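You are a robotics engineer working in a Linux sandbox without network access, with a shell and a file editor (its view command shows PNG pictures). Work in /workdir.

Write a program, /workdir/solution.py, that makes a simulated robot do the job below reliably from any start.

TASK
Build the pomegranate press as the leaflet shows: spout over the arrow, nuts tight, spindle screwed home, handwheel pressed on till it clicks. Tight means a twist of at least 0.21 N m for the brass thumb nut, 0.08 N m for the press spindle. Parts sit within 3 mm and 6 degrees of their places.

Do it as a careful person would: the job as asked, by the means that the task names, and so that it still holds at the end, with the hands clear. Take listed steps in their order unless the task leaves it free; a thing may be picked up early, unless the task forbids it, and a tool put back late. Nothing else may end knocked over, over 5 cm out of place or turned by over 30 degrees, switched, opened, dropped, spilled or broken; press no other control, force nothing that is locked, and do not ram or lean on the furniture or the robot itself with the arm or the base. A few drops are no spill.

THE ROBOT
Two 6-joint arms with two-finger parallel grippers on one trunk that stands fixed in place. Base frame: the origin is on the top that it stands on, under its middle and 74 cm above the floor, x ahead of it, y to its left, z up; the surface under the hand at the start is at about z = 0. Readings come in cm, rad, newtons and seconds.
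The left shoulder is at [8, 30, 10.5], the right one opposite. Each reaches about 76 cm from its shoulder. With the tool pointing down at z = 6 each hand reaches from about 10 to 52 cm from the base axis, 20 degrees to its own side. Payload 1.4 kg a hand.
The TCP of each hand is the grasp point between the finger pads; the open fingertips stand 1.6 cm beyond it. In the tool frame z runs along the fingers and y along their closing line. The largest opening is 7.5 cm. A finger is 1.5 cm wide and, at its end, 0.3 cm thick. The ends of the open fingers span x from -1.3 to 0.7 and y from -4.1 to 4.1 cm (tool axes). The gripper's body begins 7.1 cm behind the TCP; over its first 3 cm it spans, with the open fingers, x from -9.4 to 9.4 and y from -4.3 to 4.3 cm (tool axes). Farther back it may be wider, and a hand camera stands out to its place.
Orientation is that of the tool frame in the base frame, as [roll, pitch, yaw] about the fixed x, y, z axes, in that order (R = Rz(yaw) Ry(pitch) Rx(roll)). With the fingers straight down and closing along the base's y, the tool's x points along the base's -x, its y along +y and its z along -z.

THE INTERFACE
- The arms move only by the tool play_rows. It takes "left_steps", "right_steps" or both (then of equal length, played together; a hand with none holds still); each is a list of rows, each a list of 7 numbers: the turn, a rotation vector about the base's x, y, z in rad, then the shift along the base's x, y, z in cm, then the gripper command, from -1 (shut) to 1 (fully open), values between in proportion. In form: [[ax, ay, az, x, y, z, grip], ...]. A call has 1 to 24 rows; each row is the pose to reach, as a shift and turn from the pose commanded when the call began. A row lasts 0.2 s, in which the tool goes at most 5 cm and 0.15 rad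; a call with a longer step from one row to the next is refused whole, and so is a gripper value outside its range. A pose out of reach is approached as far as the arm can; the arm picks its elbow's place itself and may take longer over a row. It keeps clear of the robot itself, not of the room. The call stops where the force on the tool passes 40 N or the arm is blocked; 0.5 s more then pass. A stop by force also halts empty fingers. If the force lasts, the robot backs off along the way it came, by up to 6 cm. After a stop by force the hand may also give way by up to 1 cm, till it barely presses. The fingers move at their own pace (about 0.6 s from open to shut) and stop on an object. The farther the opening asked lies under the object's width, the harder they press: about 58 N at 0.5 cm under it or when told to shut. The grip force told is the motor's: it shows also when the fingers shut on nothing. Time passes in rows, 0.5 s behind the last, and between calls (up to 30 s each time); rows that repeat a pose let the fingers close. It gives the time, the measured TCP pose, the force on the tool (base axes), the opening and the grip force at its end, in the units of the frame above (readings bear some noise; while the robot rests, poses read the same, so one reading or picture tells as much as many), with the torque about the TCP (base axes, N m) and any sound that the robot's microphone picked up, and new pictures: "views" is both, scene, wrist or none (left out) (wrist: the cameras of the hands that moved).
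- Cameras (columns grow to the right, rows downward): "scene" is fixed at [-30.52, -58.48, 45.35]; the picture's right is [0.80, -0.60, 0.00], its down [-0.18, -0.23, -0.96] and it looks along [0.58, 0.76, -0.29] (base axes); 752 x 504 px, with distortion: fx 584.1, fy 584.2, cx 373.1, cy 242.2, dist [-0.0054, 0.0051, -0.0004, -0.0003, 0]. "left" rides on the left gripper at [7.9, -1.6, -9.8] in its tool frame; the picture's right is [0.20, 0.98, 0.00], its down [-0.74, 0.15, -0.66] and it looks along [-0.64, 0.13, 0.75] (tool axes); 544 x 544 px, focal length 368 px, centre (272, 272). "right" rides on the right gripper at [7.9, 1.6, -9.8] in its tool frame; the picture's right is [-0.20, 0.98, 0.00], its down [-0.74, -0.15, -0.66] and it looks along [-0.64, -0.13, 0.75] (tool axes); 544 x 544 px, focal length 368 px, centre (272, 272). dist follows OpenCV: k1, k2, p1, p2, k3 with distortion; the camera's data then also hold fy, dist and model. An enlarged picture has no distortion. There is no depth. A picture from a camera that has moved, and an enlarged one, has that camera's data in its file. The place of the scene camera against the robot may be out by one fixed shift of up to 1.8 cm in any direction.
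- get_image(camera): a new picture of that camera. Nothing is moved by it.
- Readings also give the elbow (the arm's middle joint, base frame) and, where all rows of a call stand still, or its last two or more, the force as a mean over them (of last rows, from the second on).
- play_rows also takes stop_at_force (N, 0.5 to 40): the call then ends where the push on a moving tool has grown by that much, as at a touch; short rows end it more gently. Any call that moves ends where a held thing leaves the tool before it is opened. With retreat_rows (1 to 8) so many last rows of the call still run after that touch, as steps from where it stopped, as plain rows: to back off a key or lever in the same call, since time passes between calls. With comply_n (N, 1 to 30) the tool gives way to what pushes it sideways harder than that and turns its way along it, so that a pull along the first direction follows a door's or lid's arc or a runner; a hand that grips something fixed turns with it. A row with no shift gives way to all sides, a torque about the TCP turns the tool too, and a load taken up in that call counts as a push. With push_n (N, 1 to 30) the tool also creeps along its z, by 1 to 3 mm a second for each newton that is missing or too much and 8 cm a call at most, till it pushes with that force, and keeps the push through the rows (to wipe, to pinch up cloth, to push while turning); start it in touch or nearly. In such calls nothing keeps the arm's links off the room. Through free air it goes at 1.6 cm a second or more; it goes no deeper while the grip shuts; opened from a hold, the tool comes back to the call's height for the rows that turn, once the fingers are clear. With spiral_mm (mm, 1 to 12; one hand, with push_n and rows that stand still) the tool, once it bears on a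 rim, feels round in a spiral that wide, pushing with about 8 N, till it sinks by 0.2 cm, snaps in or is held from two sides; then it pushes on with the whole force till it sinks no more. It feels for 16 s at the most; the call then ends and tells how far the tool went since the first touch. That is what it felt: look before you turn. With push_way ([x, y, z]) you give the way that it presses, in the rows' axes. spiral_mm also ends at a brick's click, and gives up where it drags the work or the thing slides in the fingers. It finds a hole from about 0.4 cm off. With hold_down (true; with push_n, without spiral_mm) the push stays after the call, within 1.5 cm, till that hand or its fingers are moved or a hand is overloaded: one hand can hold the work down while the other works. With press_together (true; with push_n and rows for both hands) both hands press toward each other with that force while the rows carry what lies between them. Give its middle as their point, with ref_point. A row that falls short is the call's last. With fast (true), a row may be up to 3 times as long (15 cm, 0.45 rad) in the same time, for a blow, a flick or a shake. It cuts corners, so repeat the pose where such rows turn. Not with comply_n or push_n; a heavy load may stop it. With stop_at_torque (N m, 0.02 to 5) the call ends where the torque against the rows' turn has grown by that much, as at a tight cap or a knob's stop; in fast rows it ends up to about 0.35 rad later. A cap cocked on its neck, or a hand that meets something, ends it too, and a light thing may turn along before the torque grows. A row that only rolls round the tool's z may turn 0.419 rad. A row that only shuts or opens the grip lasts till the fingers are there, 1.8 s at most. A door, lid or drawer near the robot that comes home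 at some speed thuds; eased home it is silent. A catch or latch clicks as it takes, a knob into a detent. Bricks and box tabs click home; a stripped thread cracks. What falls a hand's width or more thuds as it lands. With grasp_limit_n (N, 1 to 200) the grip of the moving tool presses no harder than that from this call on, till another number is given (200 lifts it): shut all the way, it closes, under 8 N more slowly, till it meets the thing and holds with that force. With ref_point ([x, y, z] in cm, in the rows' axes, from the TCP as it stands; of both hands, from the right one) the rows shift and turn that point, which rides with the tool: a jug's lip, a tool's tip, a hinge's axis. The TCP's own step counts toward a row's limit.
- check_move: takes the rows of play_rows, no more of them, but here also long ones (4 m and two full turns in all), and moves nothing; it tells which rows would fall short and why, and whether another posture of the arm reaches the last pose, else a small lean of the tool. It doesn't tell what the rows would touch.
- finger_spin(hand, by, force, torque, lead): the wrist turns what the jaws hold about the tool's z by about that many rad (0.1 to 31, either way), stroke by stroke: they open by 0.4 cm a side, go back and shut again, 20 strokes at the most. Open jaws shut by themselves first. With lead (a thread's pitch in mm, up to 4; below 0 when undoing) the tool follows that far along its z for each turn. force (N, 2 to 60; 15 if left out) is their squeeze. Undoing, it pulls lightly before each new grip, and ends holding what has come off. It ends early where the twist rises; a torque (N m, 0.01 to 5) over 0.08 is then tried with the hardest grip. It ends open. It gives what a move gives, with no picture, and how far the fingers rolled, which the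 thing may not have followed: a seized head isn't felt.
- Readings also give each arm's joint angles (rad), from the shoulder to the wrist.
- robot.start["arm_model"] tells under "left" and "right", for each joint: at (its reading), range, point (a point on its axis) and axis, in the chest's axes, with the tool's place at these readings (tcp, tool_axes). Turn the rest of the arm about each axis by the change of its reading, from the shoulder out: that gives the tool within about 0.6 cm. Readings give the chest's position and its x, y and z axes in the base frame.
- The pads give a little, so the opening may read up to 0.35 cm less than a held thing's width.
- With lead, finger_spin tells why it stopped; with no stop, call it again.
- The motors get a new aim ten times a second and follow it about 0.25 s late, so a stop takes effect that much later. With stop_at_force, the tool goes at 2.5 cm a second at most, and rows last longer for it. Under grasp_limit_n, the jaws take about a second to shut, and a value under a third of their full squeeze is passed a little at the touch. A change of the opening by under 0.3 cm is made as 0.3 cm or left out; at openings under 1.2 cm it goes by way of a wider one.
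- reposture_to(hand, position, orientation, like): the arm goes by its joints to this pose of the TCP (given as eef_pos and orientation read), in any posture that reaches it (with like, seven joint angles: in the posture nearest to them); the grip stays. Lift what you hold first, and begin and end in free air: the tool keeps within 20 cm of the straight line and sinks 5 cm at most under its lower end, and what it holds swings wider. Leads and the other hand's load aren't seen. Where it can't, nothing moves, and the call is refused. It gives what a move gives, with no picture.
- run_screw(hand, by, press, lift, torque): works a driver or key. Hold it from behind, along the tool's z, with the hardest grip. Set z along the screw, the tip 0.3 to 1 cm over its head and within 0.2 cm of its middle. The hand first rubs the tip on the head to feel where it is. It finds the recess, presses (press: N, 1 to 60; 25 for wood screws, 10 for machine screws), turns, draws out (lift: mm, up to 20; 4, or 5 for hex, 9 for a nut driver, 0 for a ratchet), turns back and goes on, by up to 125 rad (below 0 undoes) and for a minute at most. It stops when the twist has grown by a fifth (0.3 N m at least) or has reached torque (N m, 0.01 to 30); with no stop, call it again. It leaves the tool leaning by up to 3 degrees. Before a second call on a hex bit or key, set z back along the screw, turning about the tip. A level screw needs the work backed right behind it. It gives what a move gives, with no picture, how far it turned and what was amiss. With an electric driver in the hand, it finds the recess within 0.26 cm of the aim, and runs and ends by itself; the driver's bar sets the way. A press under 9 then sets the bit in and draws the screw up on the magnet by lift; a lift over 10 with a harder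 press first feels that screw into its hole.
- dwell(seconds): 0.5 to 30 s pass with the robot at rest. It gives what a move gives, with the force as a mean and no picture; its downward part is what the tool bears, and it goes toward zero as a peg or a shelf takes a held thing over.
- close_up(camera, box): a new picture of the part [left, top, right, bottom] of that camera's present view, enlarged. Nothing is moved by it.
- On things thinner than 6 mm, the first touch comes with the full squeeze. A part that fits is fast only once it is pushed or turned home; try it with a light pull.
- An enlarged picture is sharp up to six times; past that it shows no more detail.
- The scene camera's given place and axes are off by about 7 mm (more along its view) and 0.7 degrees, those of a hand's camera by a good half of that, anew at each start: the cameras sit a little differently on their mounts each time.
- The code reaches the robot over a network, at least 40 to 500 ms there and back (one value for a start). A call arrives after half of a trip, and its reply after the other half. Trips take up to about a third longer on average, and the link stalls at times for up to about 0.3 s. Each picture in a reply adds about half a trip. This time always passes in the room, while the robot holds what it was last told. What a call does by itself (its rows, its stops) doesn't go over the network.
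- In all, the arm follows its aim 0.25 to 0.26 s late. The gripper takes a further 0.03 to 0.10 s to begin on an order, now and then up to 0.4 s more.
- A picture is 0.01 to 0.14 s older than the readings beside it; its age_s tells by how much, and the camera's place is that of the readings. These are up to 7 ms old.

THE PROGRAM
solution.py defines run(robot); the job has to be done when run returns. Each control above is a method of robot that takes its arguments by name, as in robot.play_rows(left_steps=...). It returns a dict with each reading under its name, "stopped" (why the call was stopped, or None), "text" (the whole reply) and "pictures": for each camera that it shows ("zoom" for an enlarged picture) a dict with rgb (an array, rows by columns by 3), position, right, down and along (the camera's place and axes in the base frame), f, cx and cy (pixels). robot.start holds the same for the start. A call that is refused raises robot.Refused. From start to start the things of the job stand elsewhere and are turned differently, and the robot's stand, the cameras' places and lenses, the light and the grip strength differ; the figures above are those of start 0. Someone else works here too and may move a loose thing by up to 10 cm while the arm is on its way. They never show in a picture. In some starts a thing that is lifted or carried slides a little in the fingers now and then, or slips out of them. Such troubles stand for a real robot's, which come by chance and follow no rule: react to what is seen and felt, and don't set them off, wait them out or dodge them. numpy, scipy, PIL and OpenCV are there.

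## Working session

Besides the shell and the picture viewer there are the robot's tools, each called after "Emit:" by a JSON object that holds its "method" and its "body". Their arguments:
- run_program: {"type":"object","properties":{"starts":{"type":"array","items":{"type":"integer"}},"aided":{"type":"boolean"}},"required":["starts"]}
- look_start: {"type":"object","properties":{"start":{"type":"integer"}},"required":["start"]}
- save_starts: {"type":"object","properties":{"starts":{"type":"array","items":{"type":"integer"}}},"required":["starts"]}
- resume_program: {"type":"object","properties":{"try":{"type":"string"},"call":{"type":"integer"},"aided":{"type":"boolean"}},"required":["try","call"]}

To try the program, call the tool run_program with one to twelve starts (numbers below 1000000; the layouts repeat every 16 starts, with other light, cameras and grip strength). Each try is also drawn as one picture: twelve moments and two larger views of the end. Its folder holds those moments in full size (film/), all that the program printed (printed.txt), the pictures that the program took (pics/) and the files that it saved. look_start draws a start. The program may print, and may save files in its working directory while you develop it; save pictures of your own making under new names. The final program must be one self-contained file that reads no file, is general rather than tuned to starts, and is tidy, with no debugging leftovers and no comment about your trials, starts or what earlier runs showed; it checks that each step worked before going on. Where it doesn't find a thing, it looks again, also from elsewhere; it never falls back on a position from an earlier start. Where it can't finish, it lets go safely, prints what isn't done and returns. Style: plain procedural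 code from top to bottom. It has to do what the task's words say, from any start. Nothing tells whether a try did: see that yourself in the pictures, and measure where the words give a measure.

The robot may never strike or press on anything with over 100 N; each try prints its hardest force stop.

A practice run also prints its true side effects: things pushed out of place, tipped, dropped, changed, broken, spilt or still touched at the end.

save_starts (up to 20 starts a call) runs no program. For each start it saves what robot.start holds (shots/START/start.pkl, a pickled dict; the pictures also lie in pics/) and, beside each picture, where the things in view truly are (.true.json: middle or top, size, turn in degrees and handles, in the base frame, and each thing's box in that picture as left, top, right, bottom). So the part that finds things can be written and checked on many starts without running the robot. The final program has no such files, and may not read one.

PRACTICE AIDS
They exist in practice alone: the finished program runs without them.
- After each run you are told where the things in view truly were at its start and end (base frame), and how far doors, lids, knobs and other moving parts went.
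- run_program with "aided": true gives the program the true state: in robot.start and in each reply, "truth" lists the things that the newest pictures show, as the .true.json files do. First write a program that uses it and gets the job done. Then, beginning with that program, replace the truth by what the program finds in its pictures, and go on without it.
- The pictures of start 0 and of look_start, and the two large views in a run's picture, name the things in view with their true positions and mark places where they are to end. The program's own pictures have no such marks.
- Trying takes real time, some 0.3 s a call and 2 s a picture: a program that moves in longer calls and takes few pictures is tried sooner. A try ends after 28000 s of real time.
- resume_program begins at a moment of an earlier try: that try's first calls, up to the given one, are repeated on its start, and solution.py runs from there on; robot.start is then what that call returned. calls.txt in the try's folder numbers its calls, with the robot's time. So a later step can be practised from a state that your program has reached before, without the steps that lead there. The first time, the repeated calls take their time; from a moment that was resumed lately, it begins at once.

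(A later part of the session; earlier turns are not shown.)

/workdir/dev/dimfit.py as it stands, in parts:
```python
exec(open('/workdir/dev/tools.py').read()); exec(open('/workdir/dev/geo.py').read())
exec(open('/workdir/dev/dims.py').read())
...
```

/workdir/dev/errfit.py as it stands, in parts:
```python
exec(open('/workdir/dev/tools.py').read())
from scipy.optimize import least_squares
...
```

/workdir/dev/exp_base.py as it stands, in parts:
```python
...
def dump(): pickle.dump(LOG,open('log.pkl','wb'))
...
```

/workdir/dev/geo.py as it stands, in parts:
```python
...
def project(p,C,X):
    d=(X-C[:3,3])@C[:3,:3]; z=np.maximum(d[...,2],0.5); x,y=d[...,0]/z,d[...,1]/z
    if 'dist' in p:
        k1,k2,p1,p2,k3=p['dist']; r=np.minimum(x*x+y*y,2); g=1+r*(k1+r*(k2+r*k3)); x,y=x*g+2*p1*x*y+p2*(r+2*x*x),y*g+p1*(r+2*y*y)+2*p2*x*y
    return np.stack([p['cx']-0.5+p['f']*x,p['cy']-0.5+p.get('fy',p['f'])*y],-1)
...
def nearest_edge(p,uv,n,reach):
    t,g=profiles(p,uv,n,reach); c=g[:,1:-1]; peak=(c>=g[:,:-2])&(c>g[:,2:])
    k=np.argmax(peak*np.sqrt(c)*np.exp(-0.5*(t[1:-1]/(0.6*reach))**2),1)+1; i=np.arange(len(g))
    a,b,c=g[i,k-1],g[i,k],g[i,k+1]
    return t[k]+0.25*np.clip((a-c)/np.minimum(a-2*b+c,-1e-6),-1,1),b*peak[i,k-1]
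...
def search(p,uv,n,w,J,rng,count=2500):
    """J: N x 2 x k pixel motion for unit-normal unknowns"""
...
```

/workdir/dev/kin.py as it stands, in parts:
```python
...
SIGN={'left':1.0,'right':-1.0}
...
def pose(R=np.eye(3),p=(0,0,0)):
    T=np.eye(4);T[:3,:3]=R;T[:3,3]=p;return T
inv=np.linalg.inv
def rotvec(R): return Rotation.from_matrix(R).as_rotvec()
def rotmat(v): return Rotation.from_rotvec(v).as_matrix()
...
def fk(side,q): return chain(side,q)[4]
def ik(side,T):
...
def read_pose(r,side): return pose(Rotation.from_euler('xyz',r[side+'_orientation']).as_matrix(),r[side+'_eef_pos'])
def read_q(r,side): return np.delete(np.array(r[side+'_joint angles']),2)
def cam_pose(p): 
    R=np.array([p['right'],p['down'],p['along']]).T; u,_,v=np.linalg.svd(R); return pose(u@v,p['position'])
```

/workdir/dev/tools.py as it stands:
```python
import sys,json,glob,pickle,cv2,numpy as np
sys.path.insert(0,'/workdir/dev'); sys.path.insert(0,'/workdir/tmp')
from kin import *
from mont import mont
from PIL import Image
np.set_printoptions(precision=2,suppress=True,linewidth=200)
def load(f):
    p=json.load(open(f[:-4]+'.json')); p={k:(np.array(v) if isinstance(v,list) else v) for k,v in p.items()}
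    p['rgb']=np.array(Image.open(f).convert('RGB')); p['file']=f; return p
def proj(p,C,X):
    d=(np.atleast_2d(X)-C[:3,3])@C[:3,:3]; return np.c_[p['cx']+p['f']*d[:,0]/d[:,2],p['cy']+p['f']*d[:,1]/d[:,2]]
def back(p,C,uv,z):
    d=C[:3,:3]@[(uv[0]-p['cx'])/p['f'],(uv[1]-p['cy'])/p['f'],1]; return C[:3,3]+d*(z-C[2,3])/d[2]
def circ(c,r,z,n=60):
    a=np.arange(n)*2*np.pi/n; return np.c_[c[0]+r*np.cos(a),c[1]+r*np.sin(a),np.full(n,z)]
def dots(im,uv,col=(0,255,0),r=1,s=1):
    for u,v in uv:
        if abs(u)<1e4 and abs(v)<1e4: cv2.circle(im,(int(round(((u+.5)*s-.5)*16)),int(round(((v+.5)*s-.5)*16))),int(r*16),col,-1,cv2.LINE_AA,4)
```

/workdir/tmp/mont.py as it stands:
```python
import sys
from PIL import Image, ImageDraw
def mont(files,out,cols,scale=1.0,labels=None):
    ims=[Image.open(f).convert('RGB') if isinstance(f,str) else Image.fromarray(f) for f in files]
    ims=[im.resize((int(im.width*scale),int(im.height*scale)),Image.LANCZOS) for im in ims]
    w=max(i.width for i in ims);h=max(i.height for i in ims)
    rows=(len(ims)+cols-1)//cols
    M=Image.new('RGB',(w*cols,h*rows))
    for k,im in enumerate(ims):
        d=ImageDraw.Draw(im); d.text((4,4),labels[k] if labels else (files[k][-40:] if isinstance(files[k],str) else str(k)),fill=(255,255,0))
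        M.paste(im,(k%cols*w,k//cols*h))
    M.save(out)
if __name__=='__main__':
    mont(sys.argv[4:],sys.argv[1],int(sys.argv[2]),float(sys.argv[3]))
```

View /workdir/tmp/a.png

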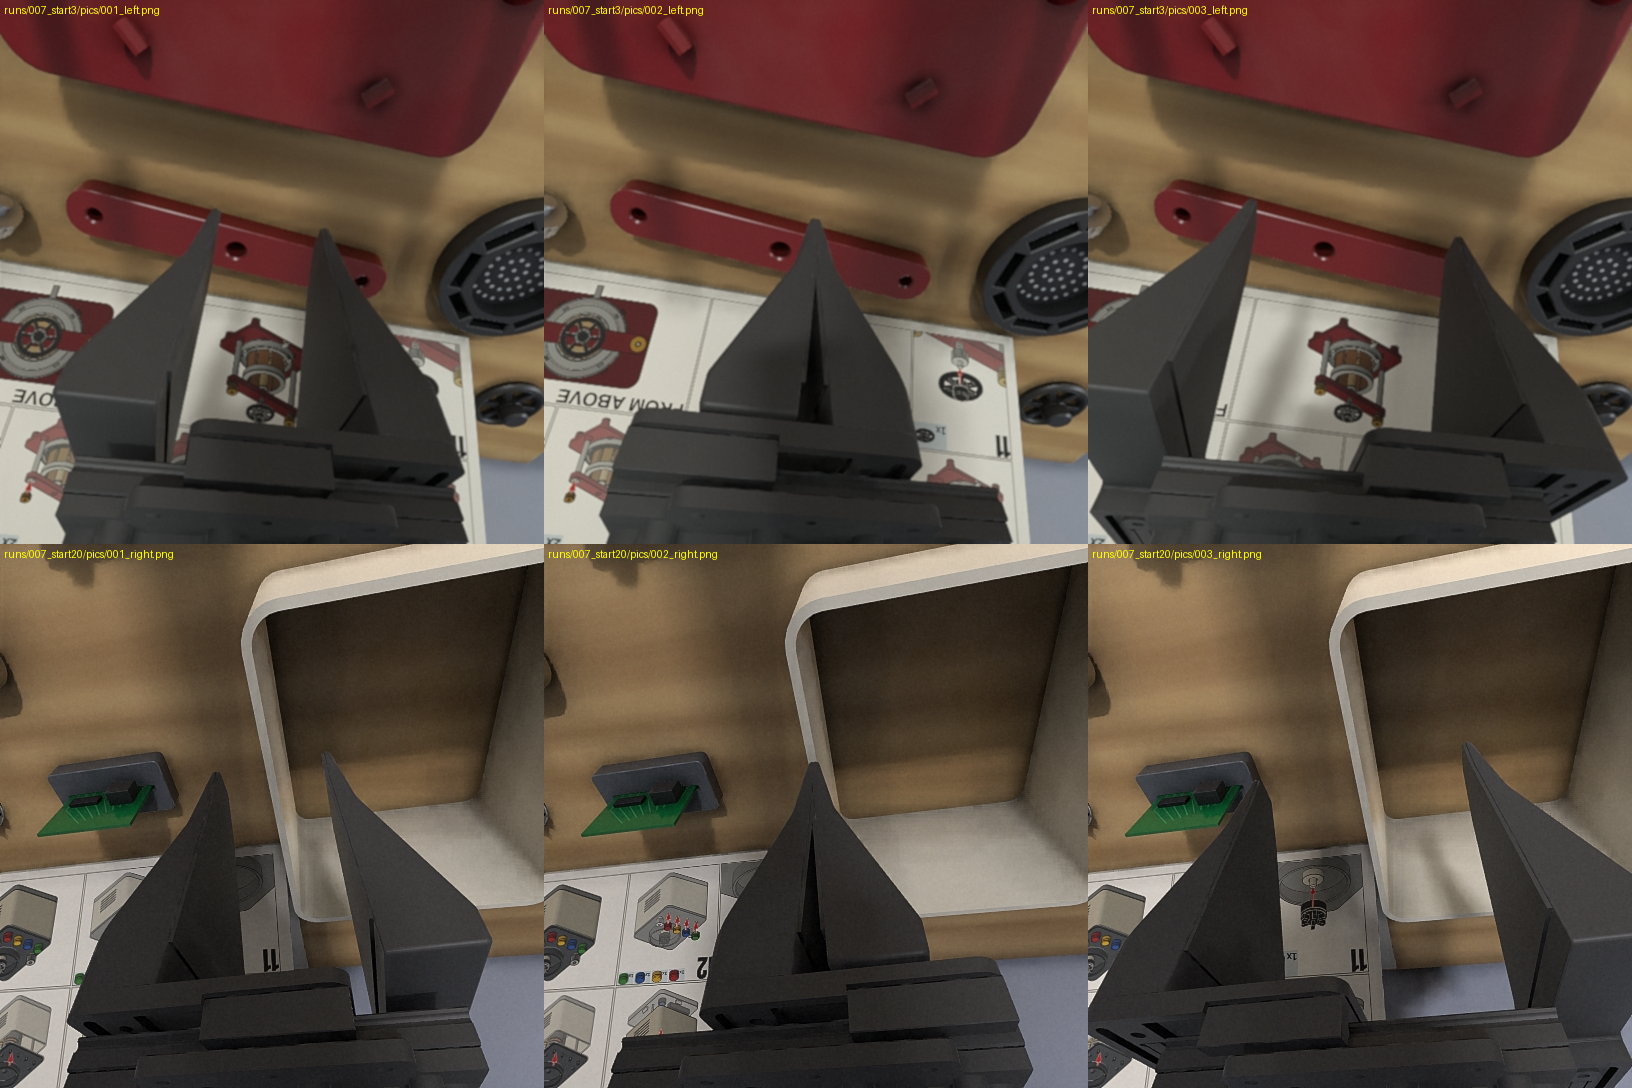

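```bash
cd /workdir; cat > tmp/t.py <<'E'
exec(open('dev/tools.py').read())
ims=[]
for s in range(16):
    r=pickle.load(open(f'shots/{s}/start.pkl','rb'))
    out=[]
    for side in SIGN:
        p=r['pictures'][side]; M=inv(read_pose(r,side))@cam_pose(p); out+=[M[:3,3],np.degrees(rotvec(M[:3,:3])),p['f'],p['cx'],p['cy'],'dist' in p]
    if s<6: print(s,*out)
    if s<8: ims.append(r['pictures']['left']['rgb'][170:290,130:410].copy())
for im in ims:
    im[::30,:]=255; im[:,::40]=255
mont(ims,'tmp/a.png',4,1.3,labels=[str(i) for i in range(8)])
E
python tmp/t.py
```

```text
0 [ 7.95 -1.56 -9.76] [-34.27 -27.91  74.66] 368.1 272.0 272.0 False [ 7.91  1.65 -9.77] [-29.49 -36.14  96.8 ] 368.1 272.0 272.0 False
1 [ 7.97 -1.5  -9.73] [-34.3  -28.01  74.65] 368.1 272.0 272.0 False [ 7.93  1.59 -9.8 ] [-29.45 -36.11  96.8 ] 368.1 272.0 272.0 False
2 [ 7.97 -1.62 -9.76] [-34.34 -27.99  74.73] 368.1 272.0 272.0 False [ 7.93  1.61 -9.76] [-29.47 -36.29  96.8 ] 368.1 272.0 272.0 False
3 [ 7.86 -1.49 -9.75] [-34.31 -27.97  74.64] 368.1 272.0 272.0 False [ 7.87  1.68 -9.77] [-29.45 -36.31  96.79] 368.1 272.0 272.0 False
4 [ 7.97 -1.74 -9.74] [-34.35 -28.    74.66] 368.1 272.0 272.0 False [ 7.85  1.55 -9.77] [-29.45 -36.27  96.83] 368.1 272.0 272.0 False
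5 [ 7.69 -1.65 -9.73] [-34.25 -28.    74.64] 368.1 272.0 272.0 False [ 7.78  1.64 -9.78] [-29.48 -36.25  96.75] 368.1 272.0 272.0 False
```

View /workdir/tmp/a.png

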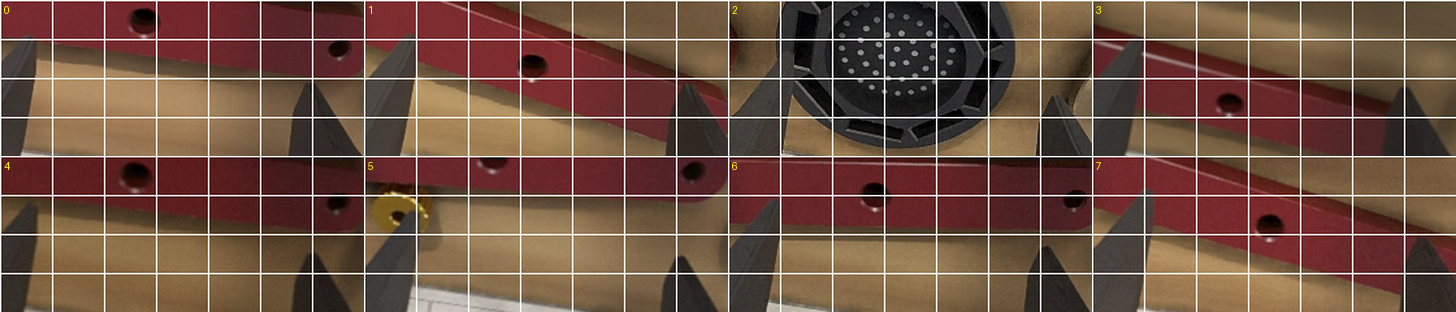

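```bash
cd /workdir; cat dev/e2.py | head -30; python tmp/mont.py tmp/a.png 5 0.62 runs/006_start10/pics/0*_left.png | head
```

```text
def zoom_on(side,X,w):
    p=S['pic']; C=cam_pose(p); d=(np.array(X)-C[:3,3])@C[:3,:3]; u,v=272+p['f']*d[:2]/d[2]; h=max(w*p['f']/d[2],46)
    b=[int(np.clip(x,0,544)) for x in (u-h,v-h,u+h,v+h)]
    call('close_up',camera=side,box=b)
def run(robot):
    init(robot); T={t['name']:np.array(t['centre']) for t in robot.start['truth']}
    line('left',tool([39,29.5,27],0,30))
    cb=T['crossbar']
    # gripper shape in the scene camera
    p=robot.start['pictures']['scene']
    for yaw,g in ((0,1),(-60,1),(-100,-1),(50,-1),(100,0)):
        S['grip']['left']=g
        joint('left',ik('left',tool([33,14,24],-30,30)@pose(rz(np.radians(yaw)))),hold=4,views='wrist')
        d=(S['cmd']['left']@[0,0,-8,1])[:3]-p['position']; z=d@p['along'];u,v=p['cx']+p['f']*(d@p['right'])/z,p['cy']+p['f']*(d@p['down'])/z;h=15*p['f']/z
        call('close_up',camera='scene',box=[int(max(0,u-h)),int(max(0,v-h)),int(min(752,u+h)),int(min(504,v+h))])
    S['grip']['left']=1
    for X,w in ((T['juice pan'],10),(T['basket floor'],8),(T['basket hoop'],8),(T['pressing plunger'],8),(cb+[10,34,0],7),(cb+[-15,0,3],13)):
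        for off in ([-3,0,38],[-22,8,30],[-14,-22,30],[-14,22,30]):
            q0=ik('left',S['cmd']['left']); tg=X+np.array([0,0,0]); eye=X+off
            q=view_q('left',eye,tg+np.r_[(np.array(off[:2])*0),0],23,q0)
            if q is None: print('none',X,off); continue
            TC=cam_in_tool('left'); Cm=fk('left',q)@TC; q2=ik('left',Cm@pose(rx(-0.3))@inv(TC))
            if margin(q2)>0.02 and fk('left',q2)[2,3]>22: q=q2
            P=[fk('left',q0+(q-q0)*k)[:3,3] for k in np.linspace(0,1,10)]
            if min(p[2] for p in P)<21.5 or min(np.hypot(*p[:2]) for p in P)<18 or max(p[0] for p in P)>52: print('path',X,off); continue
            r=joint('left',q,hold=2,views='wrist'); S['pic']=r['pictures']['left']; zoom_on('left',X,w+1.5)
    dump()
```

View /workdir/tmp/a.png

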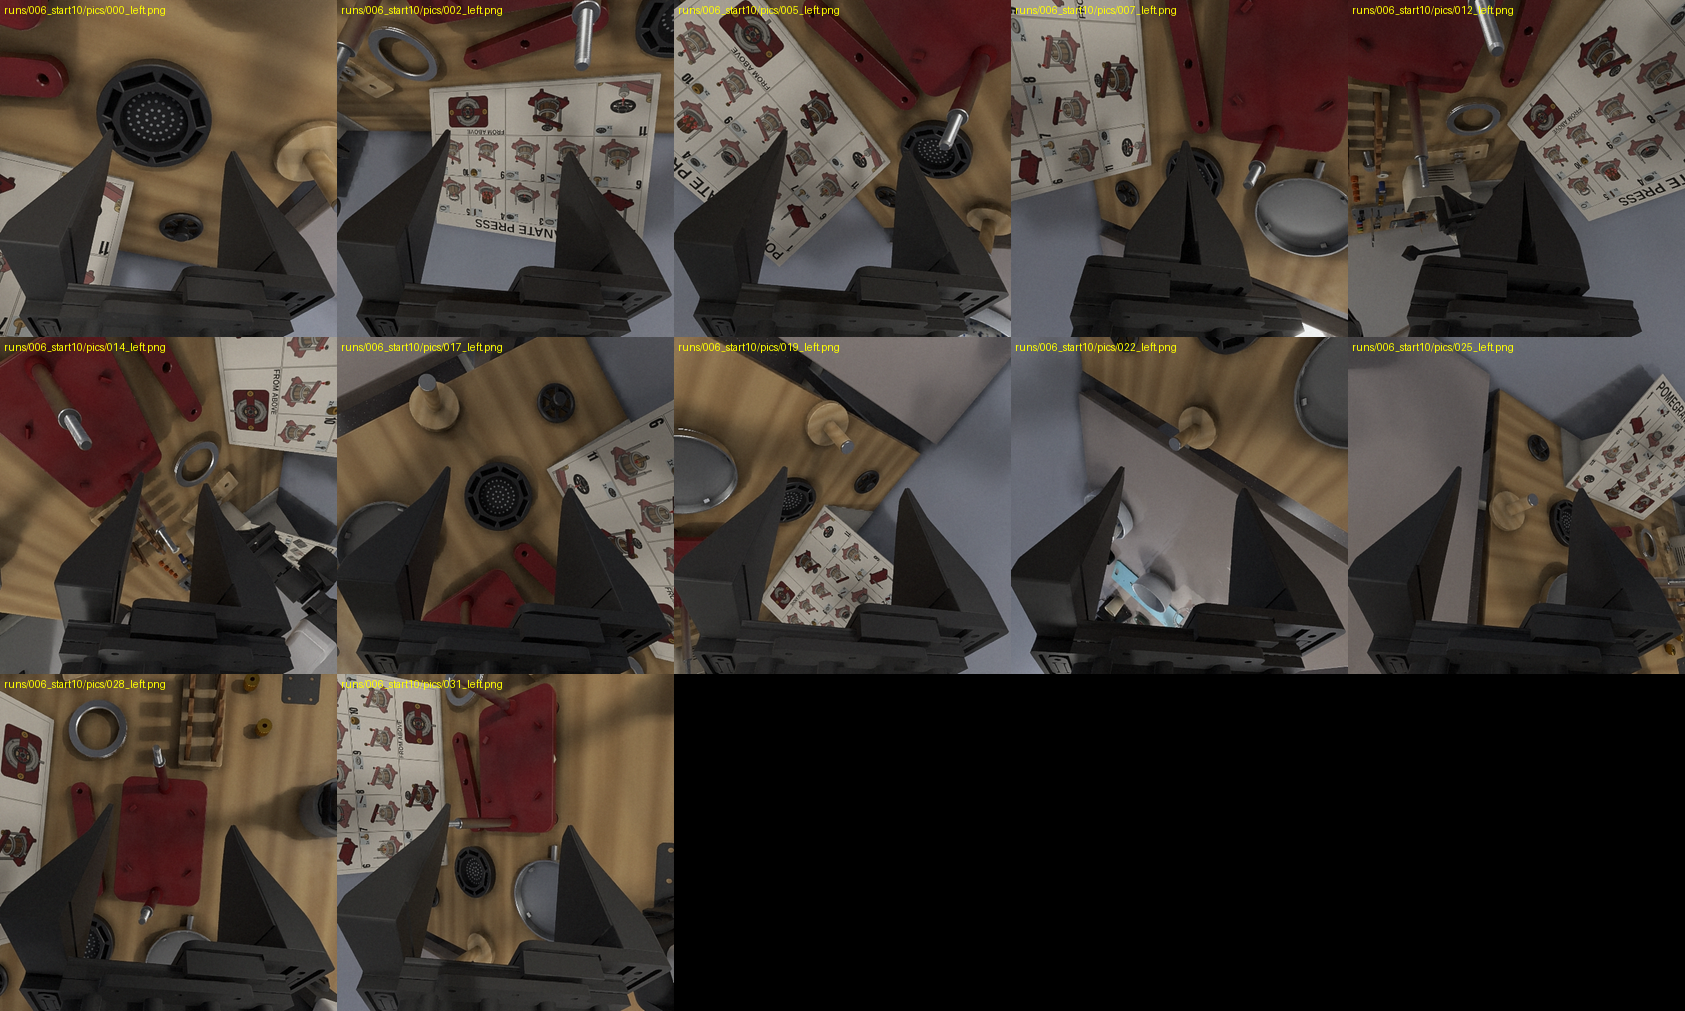

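```bash
cd /workdir; cat > dev/fingerfit.py <<'E'
exec(open('/workdir/dev/tools.py').read()); exec(open('/workdir/dev/geo.py').read())
def mount(side):
    s=SIGN[side]; R=np.array([[0.2035*s,0.979,0.0007*s],[-0.7386,0.154*s,-0.6563],[-0.6427,0.133*s,0.7545]]).T
    u,_,v=np.linalg.svd(R); return pose(u@v,(7.92,-1.6*s,-9.76))
V=np.array([[0.25,0.0,1.6],[0.25,0.27,1.55],[0.35,0.6,-1.2],[0.45,1.5,-3.2],[0.5,2.3,-4.9],[-0.8,0,1.55],[-2.6,0,-1.0],[-4.5,0,-3.6]]);V0=V.copy()
SEG=[(0,1,2),(1,2,8),(2,3,8),(3,4,8),(0,5,3),(5,6,10),(6,7,8)]
def pts(V,w,side):
    W,D,K=[],[],[]
    for s in (1,-1):
        for a,b,n in SEG:
            if b>=5 and w<3: continue
            if b==7 and s*SIGN[side]>0: n=4
            for t in (np.arange(n)+0.5)/(8 if b==7 else n):
                k=np.zeros(len(V));k[a]=1-t;k[b]=t;W.append(k);D.append((V[b]-V[a])*[1,s,1]);K.append(s)
    W=np.array(W);K=np.array(K);X=W@V;X[:,1]=K*(X[:,1]+w/2);return X,np.array(D),W,K
cams=[];views=[]
for st in (3,10,20,25):
    L=pickle.load(open(f'runs/007_start{st}/log.pkl','rb'))
    for side in SIGN:
        for k in range(3): views.append((len(cams),side,max(L[k]['r'][side+'_gripper_width'],0),load(f'runs/007_start{st}/pics/00{k+1}_{side}.png')))
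        cams.append(mount(side))
for st in range(16):
    r=pickle.load(open(f'shots/{st}/start.pkl','rb'))
    for side in SIGN: views.append((len(cams),side,7.5,r['pictures'][side]));cams.append(mount(side))
sides={c:s for c,s,_,_ in views}
rng=np.random.default_rng(0)
for rep in range(2):
  for c,side,w,p in views:
    if w<7: continue
    C=cams[c];X,D,W,K=pts(V,w,side);uv=project(p,C,X);d=project(p,C,X+0.01*D)-uv;sg=np.repeat([0.006,0.25],3)/(1+rep)
    J=np.stack([(project(p,pose(rotmat(a[:3])@C[:3,:3],C[:3,3]+a[3:]),X)-uv)*100 for a in np.diag(sg)*0.01],2)
    x,s=search(p,uv,d[:,::-1]*[1,-1],np.ones(len(X)),J,rng);x*=sg;cams[c]=pose(rotmat(x[:3])@C[:3,:3],C[:3,3]+x[3:])
    for k in (0,2,4,8): p.pop(k,None)
  for reach in (10,8,6,4,4,3,3,2,2,2):
    N=6*len(cams)+V.size;H=np.zeros((N,N));b=np.zeros(N);tot=[]
    for c,side,w,p in views:
        C=cams[c];X,D,W,K=pts(V,w,side);uv=project(p,C,X);d=project(p,C,X+0.01*D)-uv;n=d[:,::-1]*[1,-1];n/=np.linalg.norm(n,axis=1)[:,None]
        e,g=nearest_edge(p,uv,n,reach);G=np.stack([((project(p,C,X+0.001*a)-uv)*n).sum(1)/0.001 for a in np.eye(3)],1)
        J=np.zeros((len(X),N));J[:,6*c:6*c+6]=-np.c_[np.cross(X-C[:3,3],G),G];G[:,1]*=K;J[:,-V.size:]=(W[:,:,None]*G[:,None]).reshape(len(X),-1)
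        wt=np.clip(g/0.08,0,1)**2/(1+(e/(0.3*reach))**2)**2/0.25;H+=J.T@(J*wt[:,None]);b+=J.T@(wt*e);tot.append(np.abs(e))
    for c,C in enumerate(cams):
        M=mount(sides[c]);r=np.r_[rotvec(M[:3,:3]@C[:3,:3].T),M[:3,3]-C[:3,3]];wt=1/np.repeat([0.005,0.25],3)**2;i=np.arange(6*c,6*c+6);H[i,i]+=wt;b[i]+=wt*r
    sg=np.full(V.shape,0.4);sg[[0,5,6,7],1]=0.02;sg[0,2]=0.05;sg[[2,3,4,6,7],2]=0.15;i=np.arange(N-V.size,N);H[i,i]+=1/sg.ravel()**2;b[i]+=((V0-V)/sg**2).ravel()
    x=np.linalg.solve(H,b);V=V+x[-V.size:].reshape(V.shape)
    cams=[pose(rotmat(x[6*c:6*c+3])@C[:3,:3],C[:3,3]+x[6*c+3:6*c+6]) for c,C in enumerate(cams)]
  print(np.median(np.concatenate(tot)),np.array([np.median(t) for t in tot]))
print(V);A=np.array([np.r_[np.degrees(rotvec(mount(sides[c])[:3,:3]@C[:3,:3].T)),C[:3,3]-mount(sides[c])[:3,3]] for c,C in enumerate(cams)]);print(A[0::2].mean(0),A[1::2].mean(0),A.std(0),np.abs(A).max(0))
ims=[]
for c,side,w,p in views[:3]+views[15:18]:
    im=cv2.resize(p['rgb'],None,fx=1,fy=1);dots(im,project(p,cams[c],pts(V,w,side)[0]));ims.append(im[160:])
mont(ims,'tmp/a.png',3,labels=['']*6);pickle.dump((V,cams),open('tmp/finger.pkl','wb'))
E
python dev/fingerfit.py
```

```text
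0.14921707659959793 [0.98 0.24 0.21 0.58 0.53 0.15 0.66 0.36 0.16 0.53 0.44 0.13 0.54 0.49 0.13 0.45 0.46 0.12 0.43 0.95 0.41 0.44 0.38 0.11 0.08 0.09 0.1  0.12 0.1  0.08 0.19 0.15 0.14 0.09 0.17 0.08 0.09 0.09 0.12
 0.09 0.14 0.1  0.07 0.11 0.09 0.08 0.11 0.09 0.09 0.09 0.14 0.08 0.12 0.1  0.13 0.09]
0.14031509310007095 [0.96 0.27 0.21 0.51 0.54 0.13 0.53 0.35 0.14 0.5  0.48 0.12 0.5  0.57 0.14 0.45 0.5  0.11 0.53 0.54 0.11 0.43 0.45 0.1  0.08 0.09 0.08 0.12 0.09 0.08 0.17 0.11 0.14 0.11 0.15 0.09 0.09 0.1  0.1
 0.1  0.13 0.09 0.07 0.1  0.09 0.09 0.11 0.1  0.11 0.08 0.13 0.11 0.13 0.11 0.13 0.11]
[[ 0.53  0.    1.53]
 [ 0.59  0.26  1.57]
 [ 0.74  0.66 -1.36]
 [ 0.79  1.36 -3.16]
 [ 0.81  2.07 -4.91]
 [-0.49 -0.    1.51]
 [-1.75 -0.01  0.04]
 [-4.45  0.13 -3.27]]
[-0.23  0.01 -0.01 -0.01 -0.03 -0.11] [ 0.25  0.03  0.13 -0.05  0.04  0.02] [0.35 0.24 0.23 0.32 0.22 0.42] [0.71 0.68 0.64 0.87 0.42 0.98]
```

View /workdir/tmp/a.png

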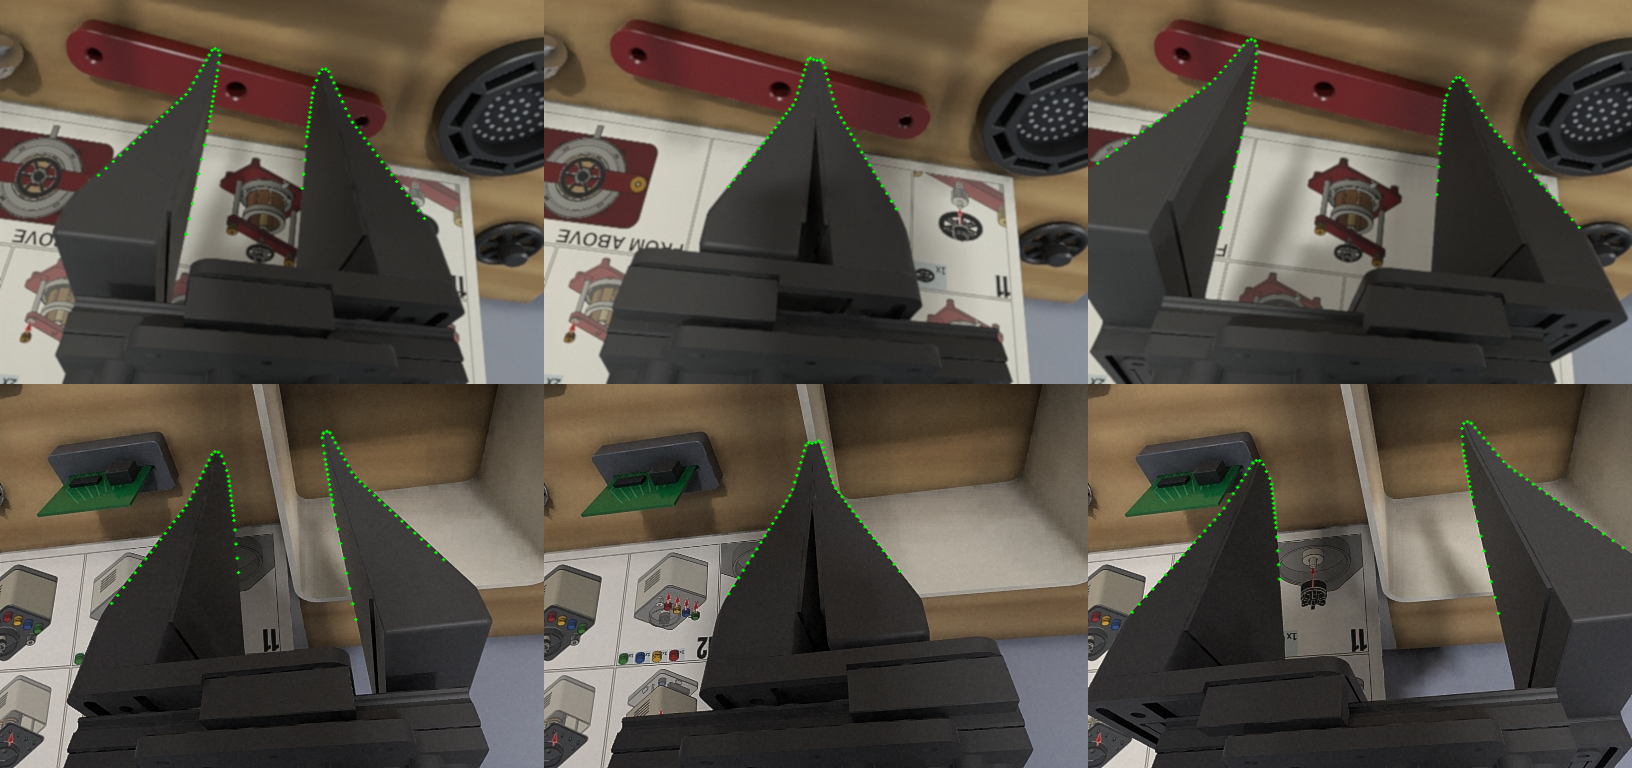

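```bash
cd /workdir; cat > tmp/t.py <<'E'
exec(open('dev/tools.py').read())
np.set_printoptions(precision=3)
for run in ('007_start3','007_start20','007_start10','006_start10','005_start1'):
    L=pickle.load(open(f'runs/{run}/log.pkl','rb'))
    for side in SIGN:
        A=[]
        for e in L:
            r=e['r']
            if side in r.get('pictures',{}) and 'left_eef_pos' in r:
                M=inv(read_pose(r,side))@cam_pose(r['pictures'][side]); Mq=inv(fk(side,read_q(r,side)))@cam_pose(r['pictures'][side])
                A.append(np.r_[M[:3,3],rotvec(M[:3,:3]),Mq[:3,3]])
        if A: print(run,side,len(A),np.mean(A,0),np.std(A,0))
L=pickle.load(open(f'runs/007_start10/log.pkl','rb'))
for e in L[4:14]:
    r=e['r'];qc=ik('left',e['cmd']['left']);print(np.degrees(read_q(r,'left')-qc).round(2),np.degrees(ik('left',read_pose(r,'left'))-qc).round(2))
print([k for k in L[5]['r']])
E
python tmp/t.py
```

```text
007_start3 left 3 [ 7.867 -1.495 -9.741 -0.599 -0.489  1.303  7.847 -1.524 -9.758] [0.001 0.008 0.    0.    0.    0.001 0.    0.005 0.   ]
007_start3 right 3 [ 7.876  1.675 -9.764 -0.515 -0.633  1.689  7.859  1.663 -9.758] [0.    0.005 0.    0.    0.    0.    0.001 0.005 0.   ]
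007_start20 left 3 [ 7.793 -1.723 -9.741 -0.599 -0.488  1.302  7.794 -1.716 -9.734] [0.008 0.006 0.007 0.001 0.001 0.001 0.    0.012 0.   ]
007_start20 right 3 [ 7.796  1.589 -9.772 -0.515 -0.632  1.688  7.804  1.598 -9.782] [0.    0.005 0.    0.    0.    0.    0.002 0.02  0.   ]
007_start10 left 3 [ 7.869 -1.478 -9.756 -0.598 -0.487  1.303  7.871 -1.484 -9.761] [0.    0.005 0.    0.    0.    0.    0.    0.022 0.   ]
007_start10 right 3 [ 7.891  1.707 -9.763 -0.514 -0.633  1.688  7.882  1.688 -9.733] [0.002 0.004 0.    0.    0.    0.001 0.006 0.002 0.   ]
006_start10 left 11 [ 7.858 -1.606 -9.783 -0.599 -0.488  1.302  7.861 -1.603 -9.787] [0.115 0.104 0.057 0.001 0.001 0.001 0.117 0.099 0.056]
005_start1 left 29 [ 7.765 -1.59  -9.838 -0.6   -0.488  1.302  7.766 -1.596 -9.835] [0.046 0.052 0.024 0.001 0.001 0.001 0.046 0.043 0.035]
[ 0.15  0.02 -0.38 -0.11  0.52  0.42] [ 0.14  0.17 -0.45 -0.01  0.54  0.42]
[ 0.06 -0.07 -0.47 -0.19  0.32  0.22] [-0.02 -0.06 -0.53 -0.11  0.24  0.14]
[-0.14 -0.27 -0.27 -0.39  0.   -0.04] [-0.09 -0.21 -0.3  -0.32  0.08 -0.07]
[-0.05 -0.35 -0.3  -0.48  0.14 -0.18] [-0.05 -0.34 -0.31 -0.47  0.05 -0.12]
[-0.25 -0.15 -0.38 -0.28 -0.17 -0.38] [-0.3  -0.16 -0.53 -0.21 -0.16 -0.34]
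[-0.34 -0.35 -0.47 -0.3  -0.26 -0.46] [-0.42 -0.41 -0.49 -0.32 -0.31 -0.59]
[-0.36 -0.55 -0.27 -0.39 -0.28 -0.26] [-0.32 -0.51 -0.3  -0.35 -0.26 -0.3 ]
[-0.16 -0.35 -0.41 -0.42 -0.2  -0.46] [-0.16 -0.34 -0.32 -0.42 -0.08 -0.46]
[-0.36 -0.55 -0.09 -0.5  -0.45 -0.43] [-0.32 -0.46 -0.22 -0.38 -0.47 -0.47]
[-0.33 -0.58 -0.29 -0.59 -0.6  -0.58] [-0.36 -0.52 -0.3  -0.55 -0.6  -0.58]
['stopped', 'text', 't', 'left_eef_pos', 'left_orientation', 'left_force', 'left_ft_torque', 'left_gripper_width', 'left_grip_force', 'left_joint angles', 'left_elbow', 'right_eef_pos', 'right_orientation', 'right_force', 'right_ft_torque', 'right_gripper_width', 'right_grip_force', 'right_joint angles', 'right_elbow', "left joints allow a turn about the tool's z of", 'chest position', 'chest axes', 'truth', 'pictures']
```

```bash
cd /workdir; cat > tmp/t.py <<'E'
exec(open('dev/tools.py').read())
np.set_printoptions(precision=3)
for run in ('006_start10','005_start1','005_start10'):
    L=pickle.load(open(f'runs/{run}/log.pkl','rb')); side='left';A=[];b=[];RR=[]
    for e in L:
        r=e['r']
        if side in r.get('pictures',{}) and 'left_eef_pos' in r:
            T=read_pose(r,side);C=cam_pose(r['pictures'][side]);A.append(np.c_[T[:3,:3],np.eye(3)]);b.append(C[:3,3]-T[:3,3]);RR.append(rotvec(T[:3,:3].T@C[:3,:3]))
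    A=np.vstack(A);b=np.concatenate(b);x=np.linalg.lstsq(A,b,rcond=None)[0];print(run,x,(A@x-b).std(),np.mean(RR,0).round(4).tolist())
for side in SIGN:
  A=[]
  for s in range(16):
    r=pickle.load(open(f'shots/{s}/start.pkl','rb'));T=read_pose(r,side);C=cam_pose(r['pictures'][side]);A.append(np.r_[C[:3,3]-(T@[7.9,-1.6*SIGN[side],-9.8,1])[:3],rotvec(T[:3,:3].T@C[:3,:3])])
  print(np.array(A)[:5,:3],np.mean(A,0).round(4).tolist())
E
python tmp/t.py
```

```text
006_start10 [ 7.863 -1.62  -9.793 -0.01   0.155 -0.053] 0.014579641311187596 [-0.5993, -0.4878, 1.3023]
005_start1 [ 7.858 -1.625 -9.791 -0.089  0.083 -0.042] 0.01736480238878887 [-0.6003, -0.4878, 1.3024]
005_start10 [ 7.858 -1.634 -9.802 -0.004  0.15  -0.059] 0.015660734269538214 [-0.5997, -0.4877, 1.3024]
[[-0.051  0.038 -0.04 ]
 [-0.071  0.098 -0.072]
 [-0.069 -0.02  -0.036]
 [ 0.041  0.11  -0.05 ]
 [-0.073 -0.137 -0.055]] [0.0593, 0.0109, -0.0725, -0.5991, -0.488, 1.3032]
[[-0.014  0.048 -0.033]
 [-0.033 -0.013  0.003]
 [-0.029  0.011 -0.041]
 [ 0.033  0.079 -0.026]
 [ 0.045 -0.05  -0.031]] [0.0404, 0.0468, -0.0333, -0.5147, -0.6324, 1.6895]
```

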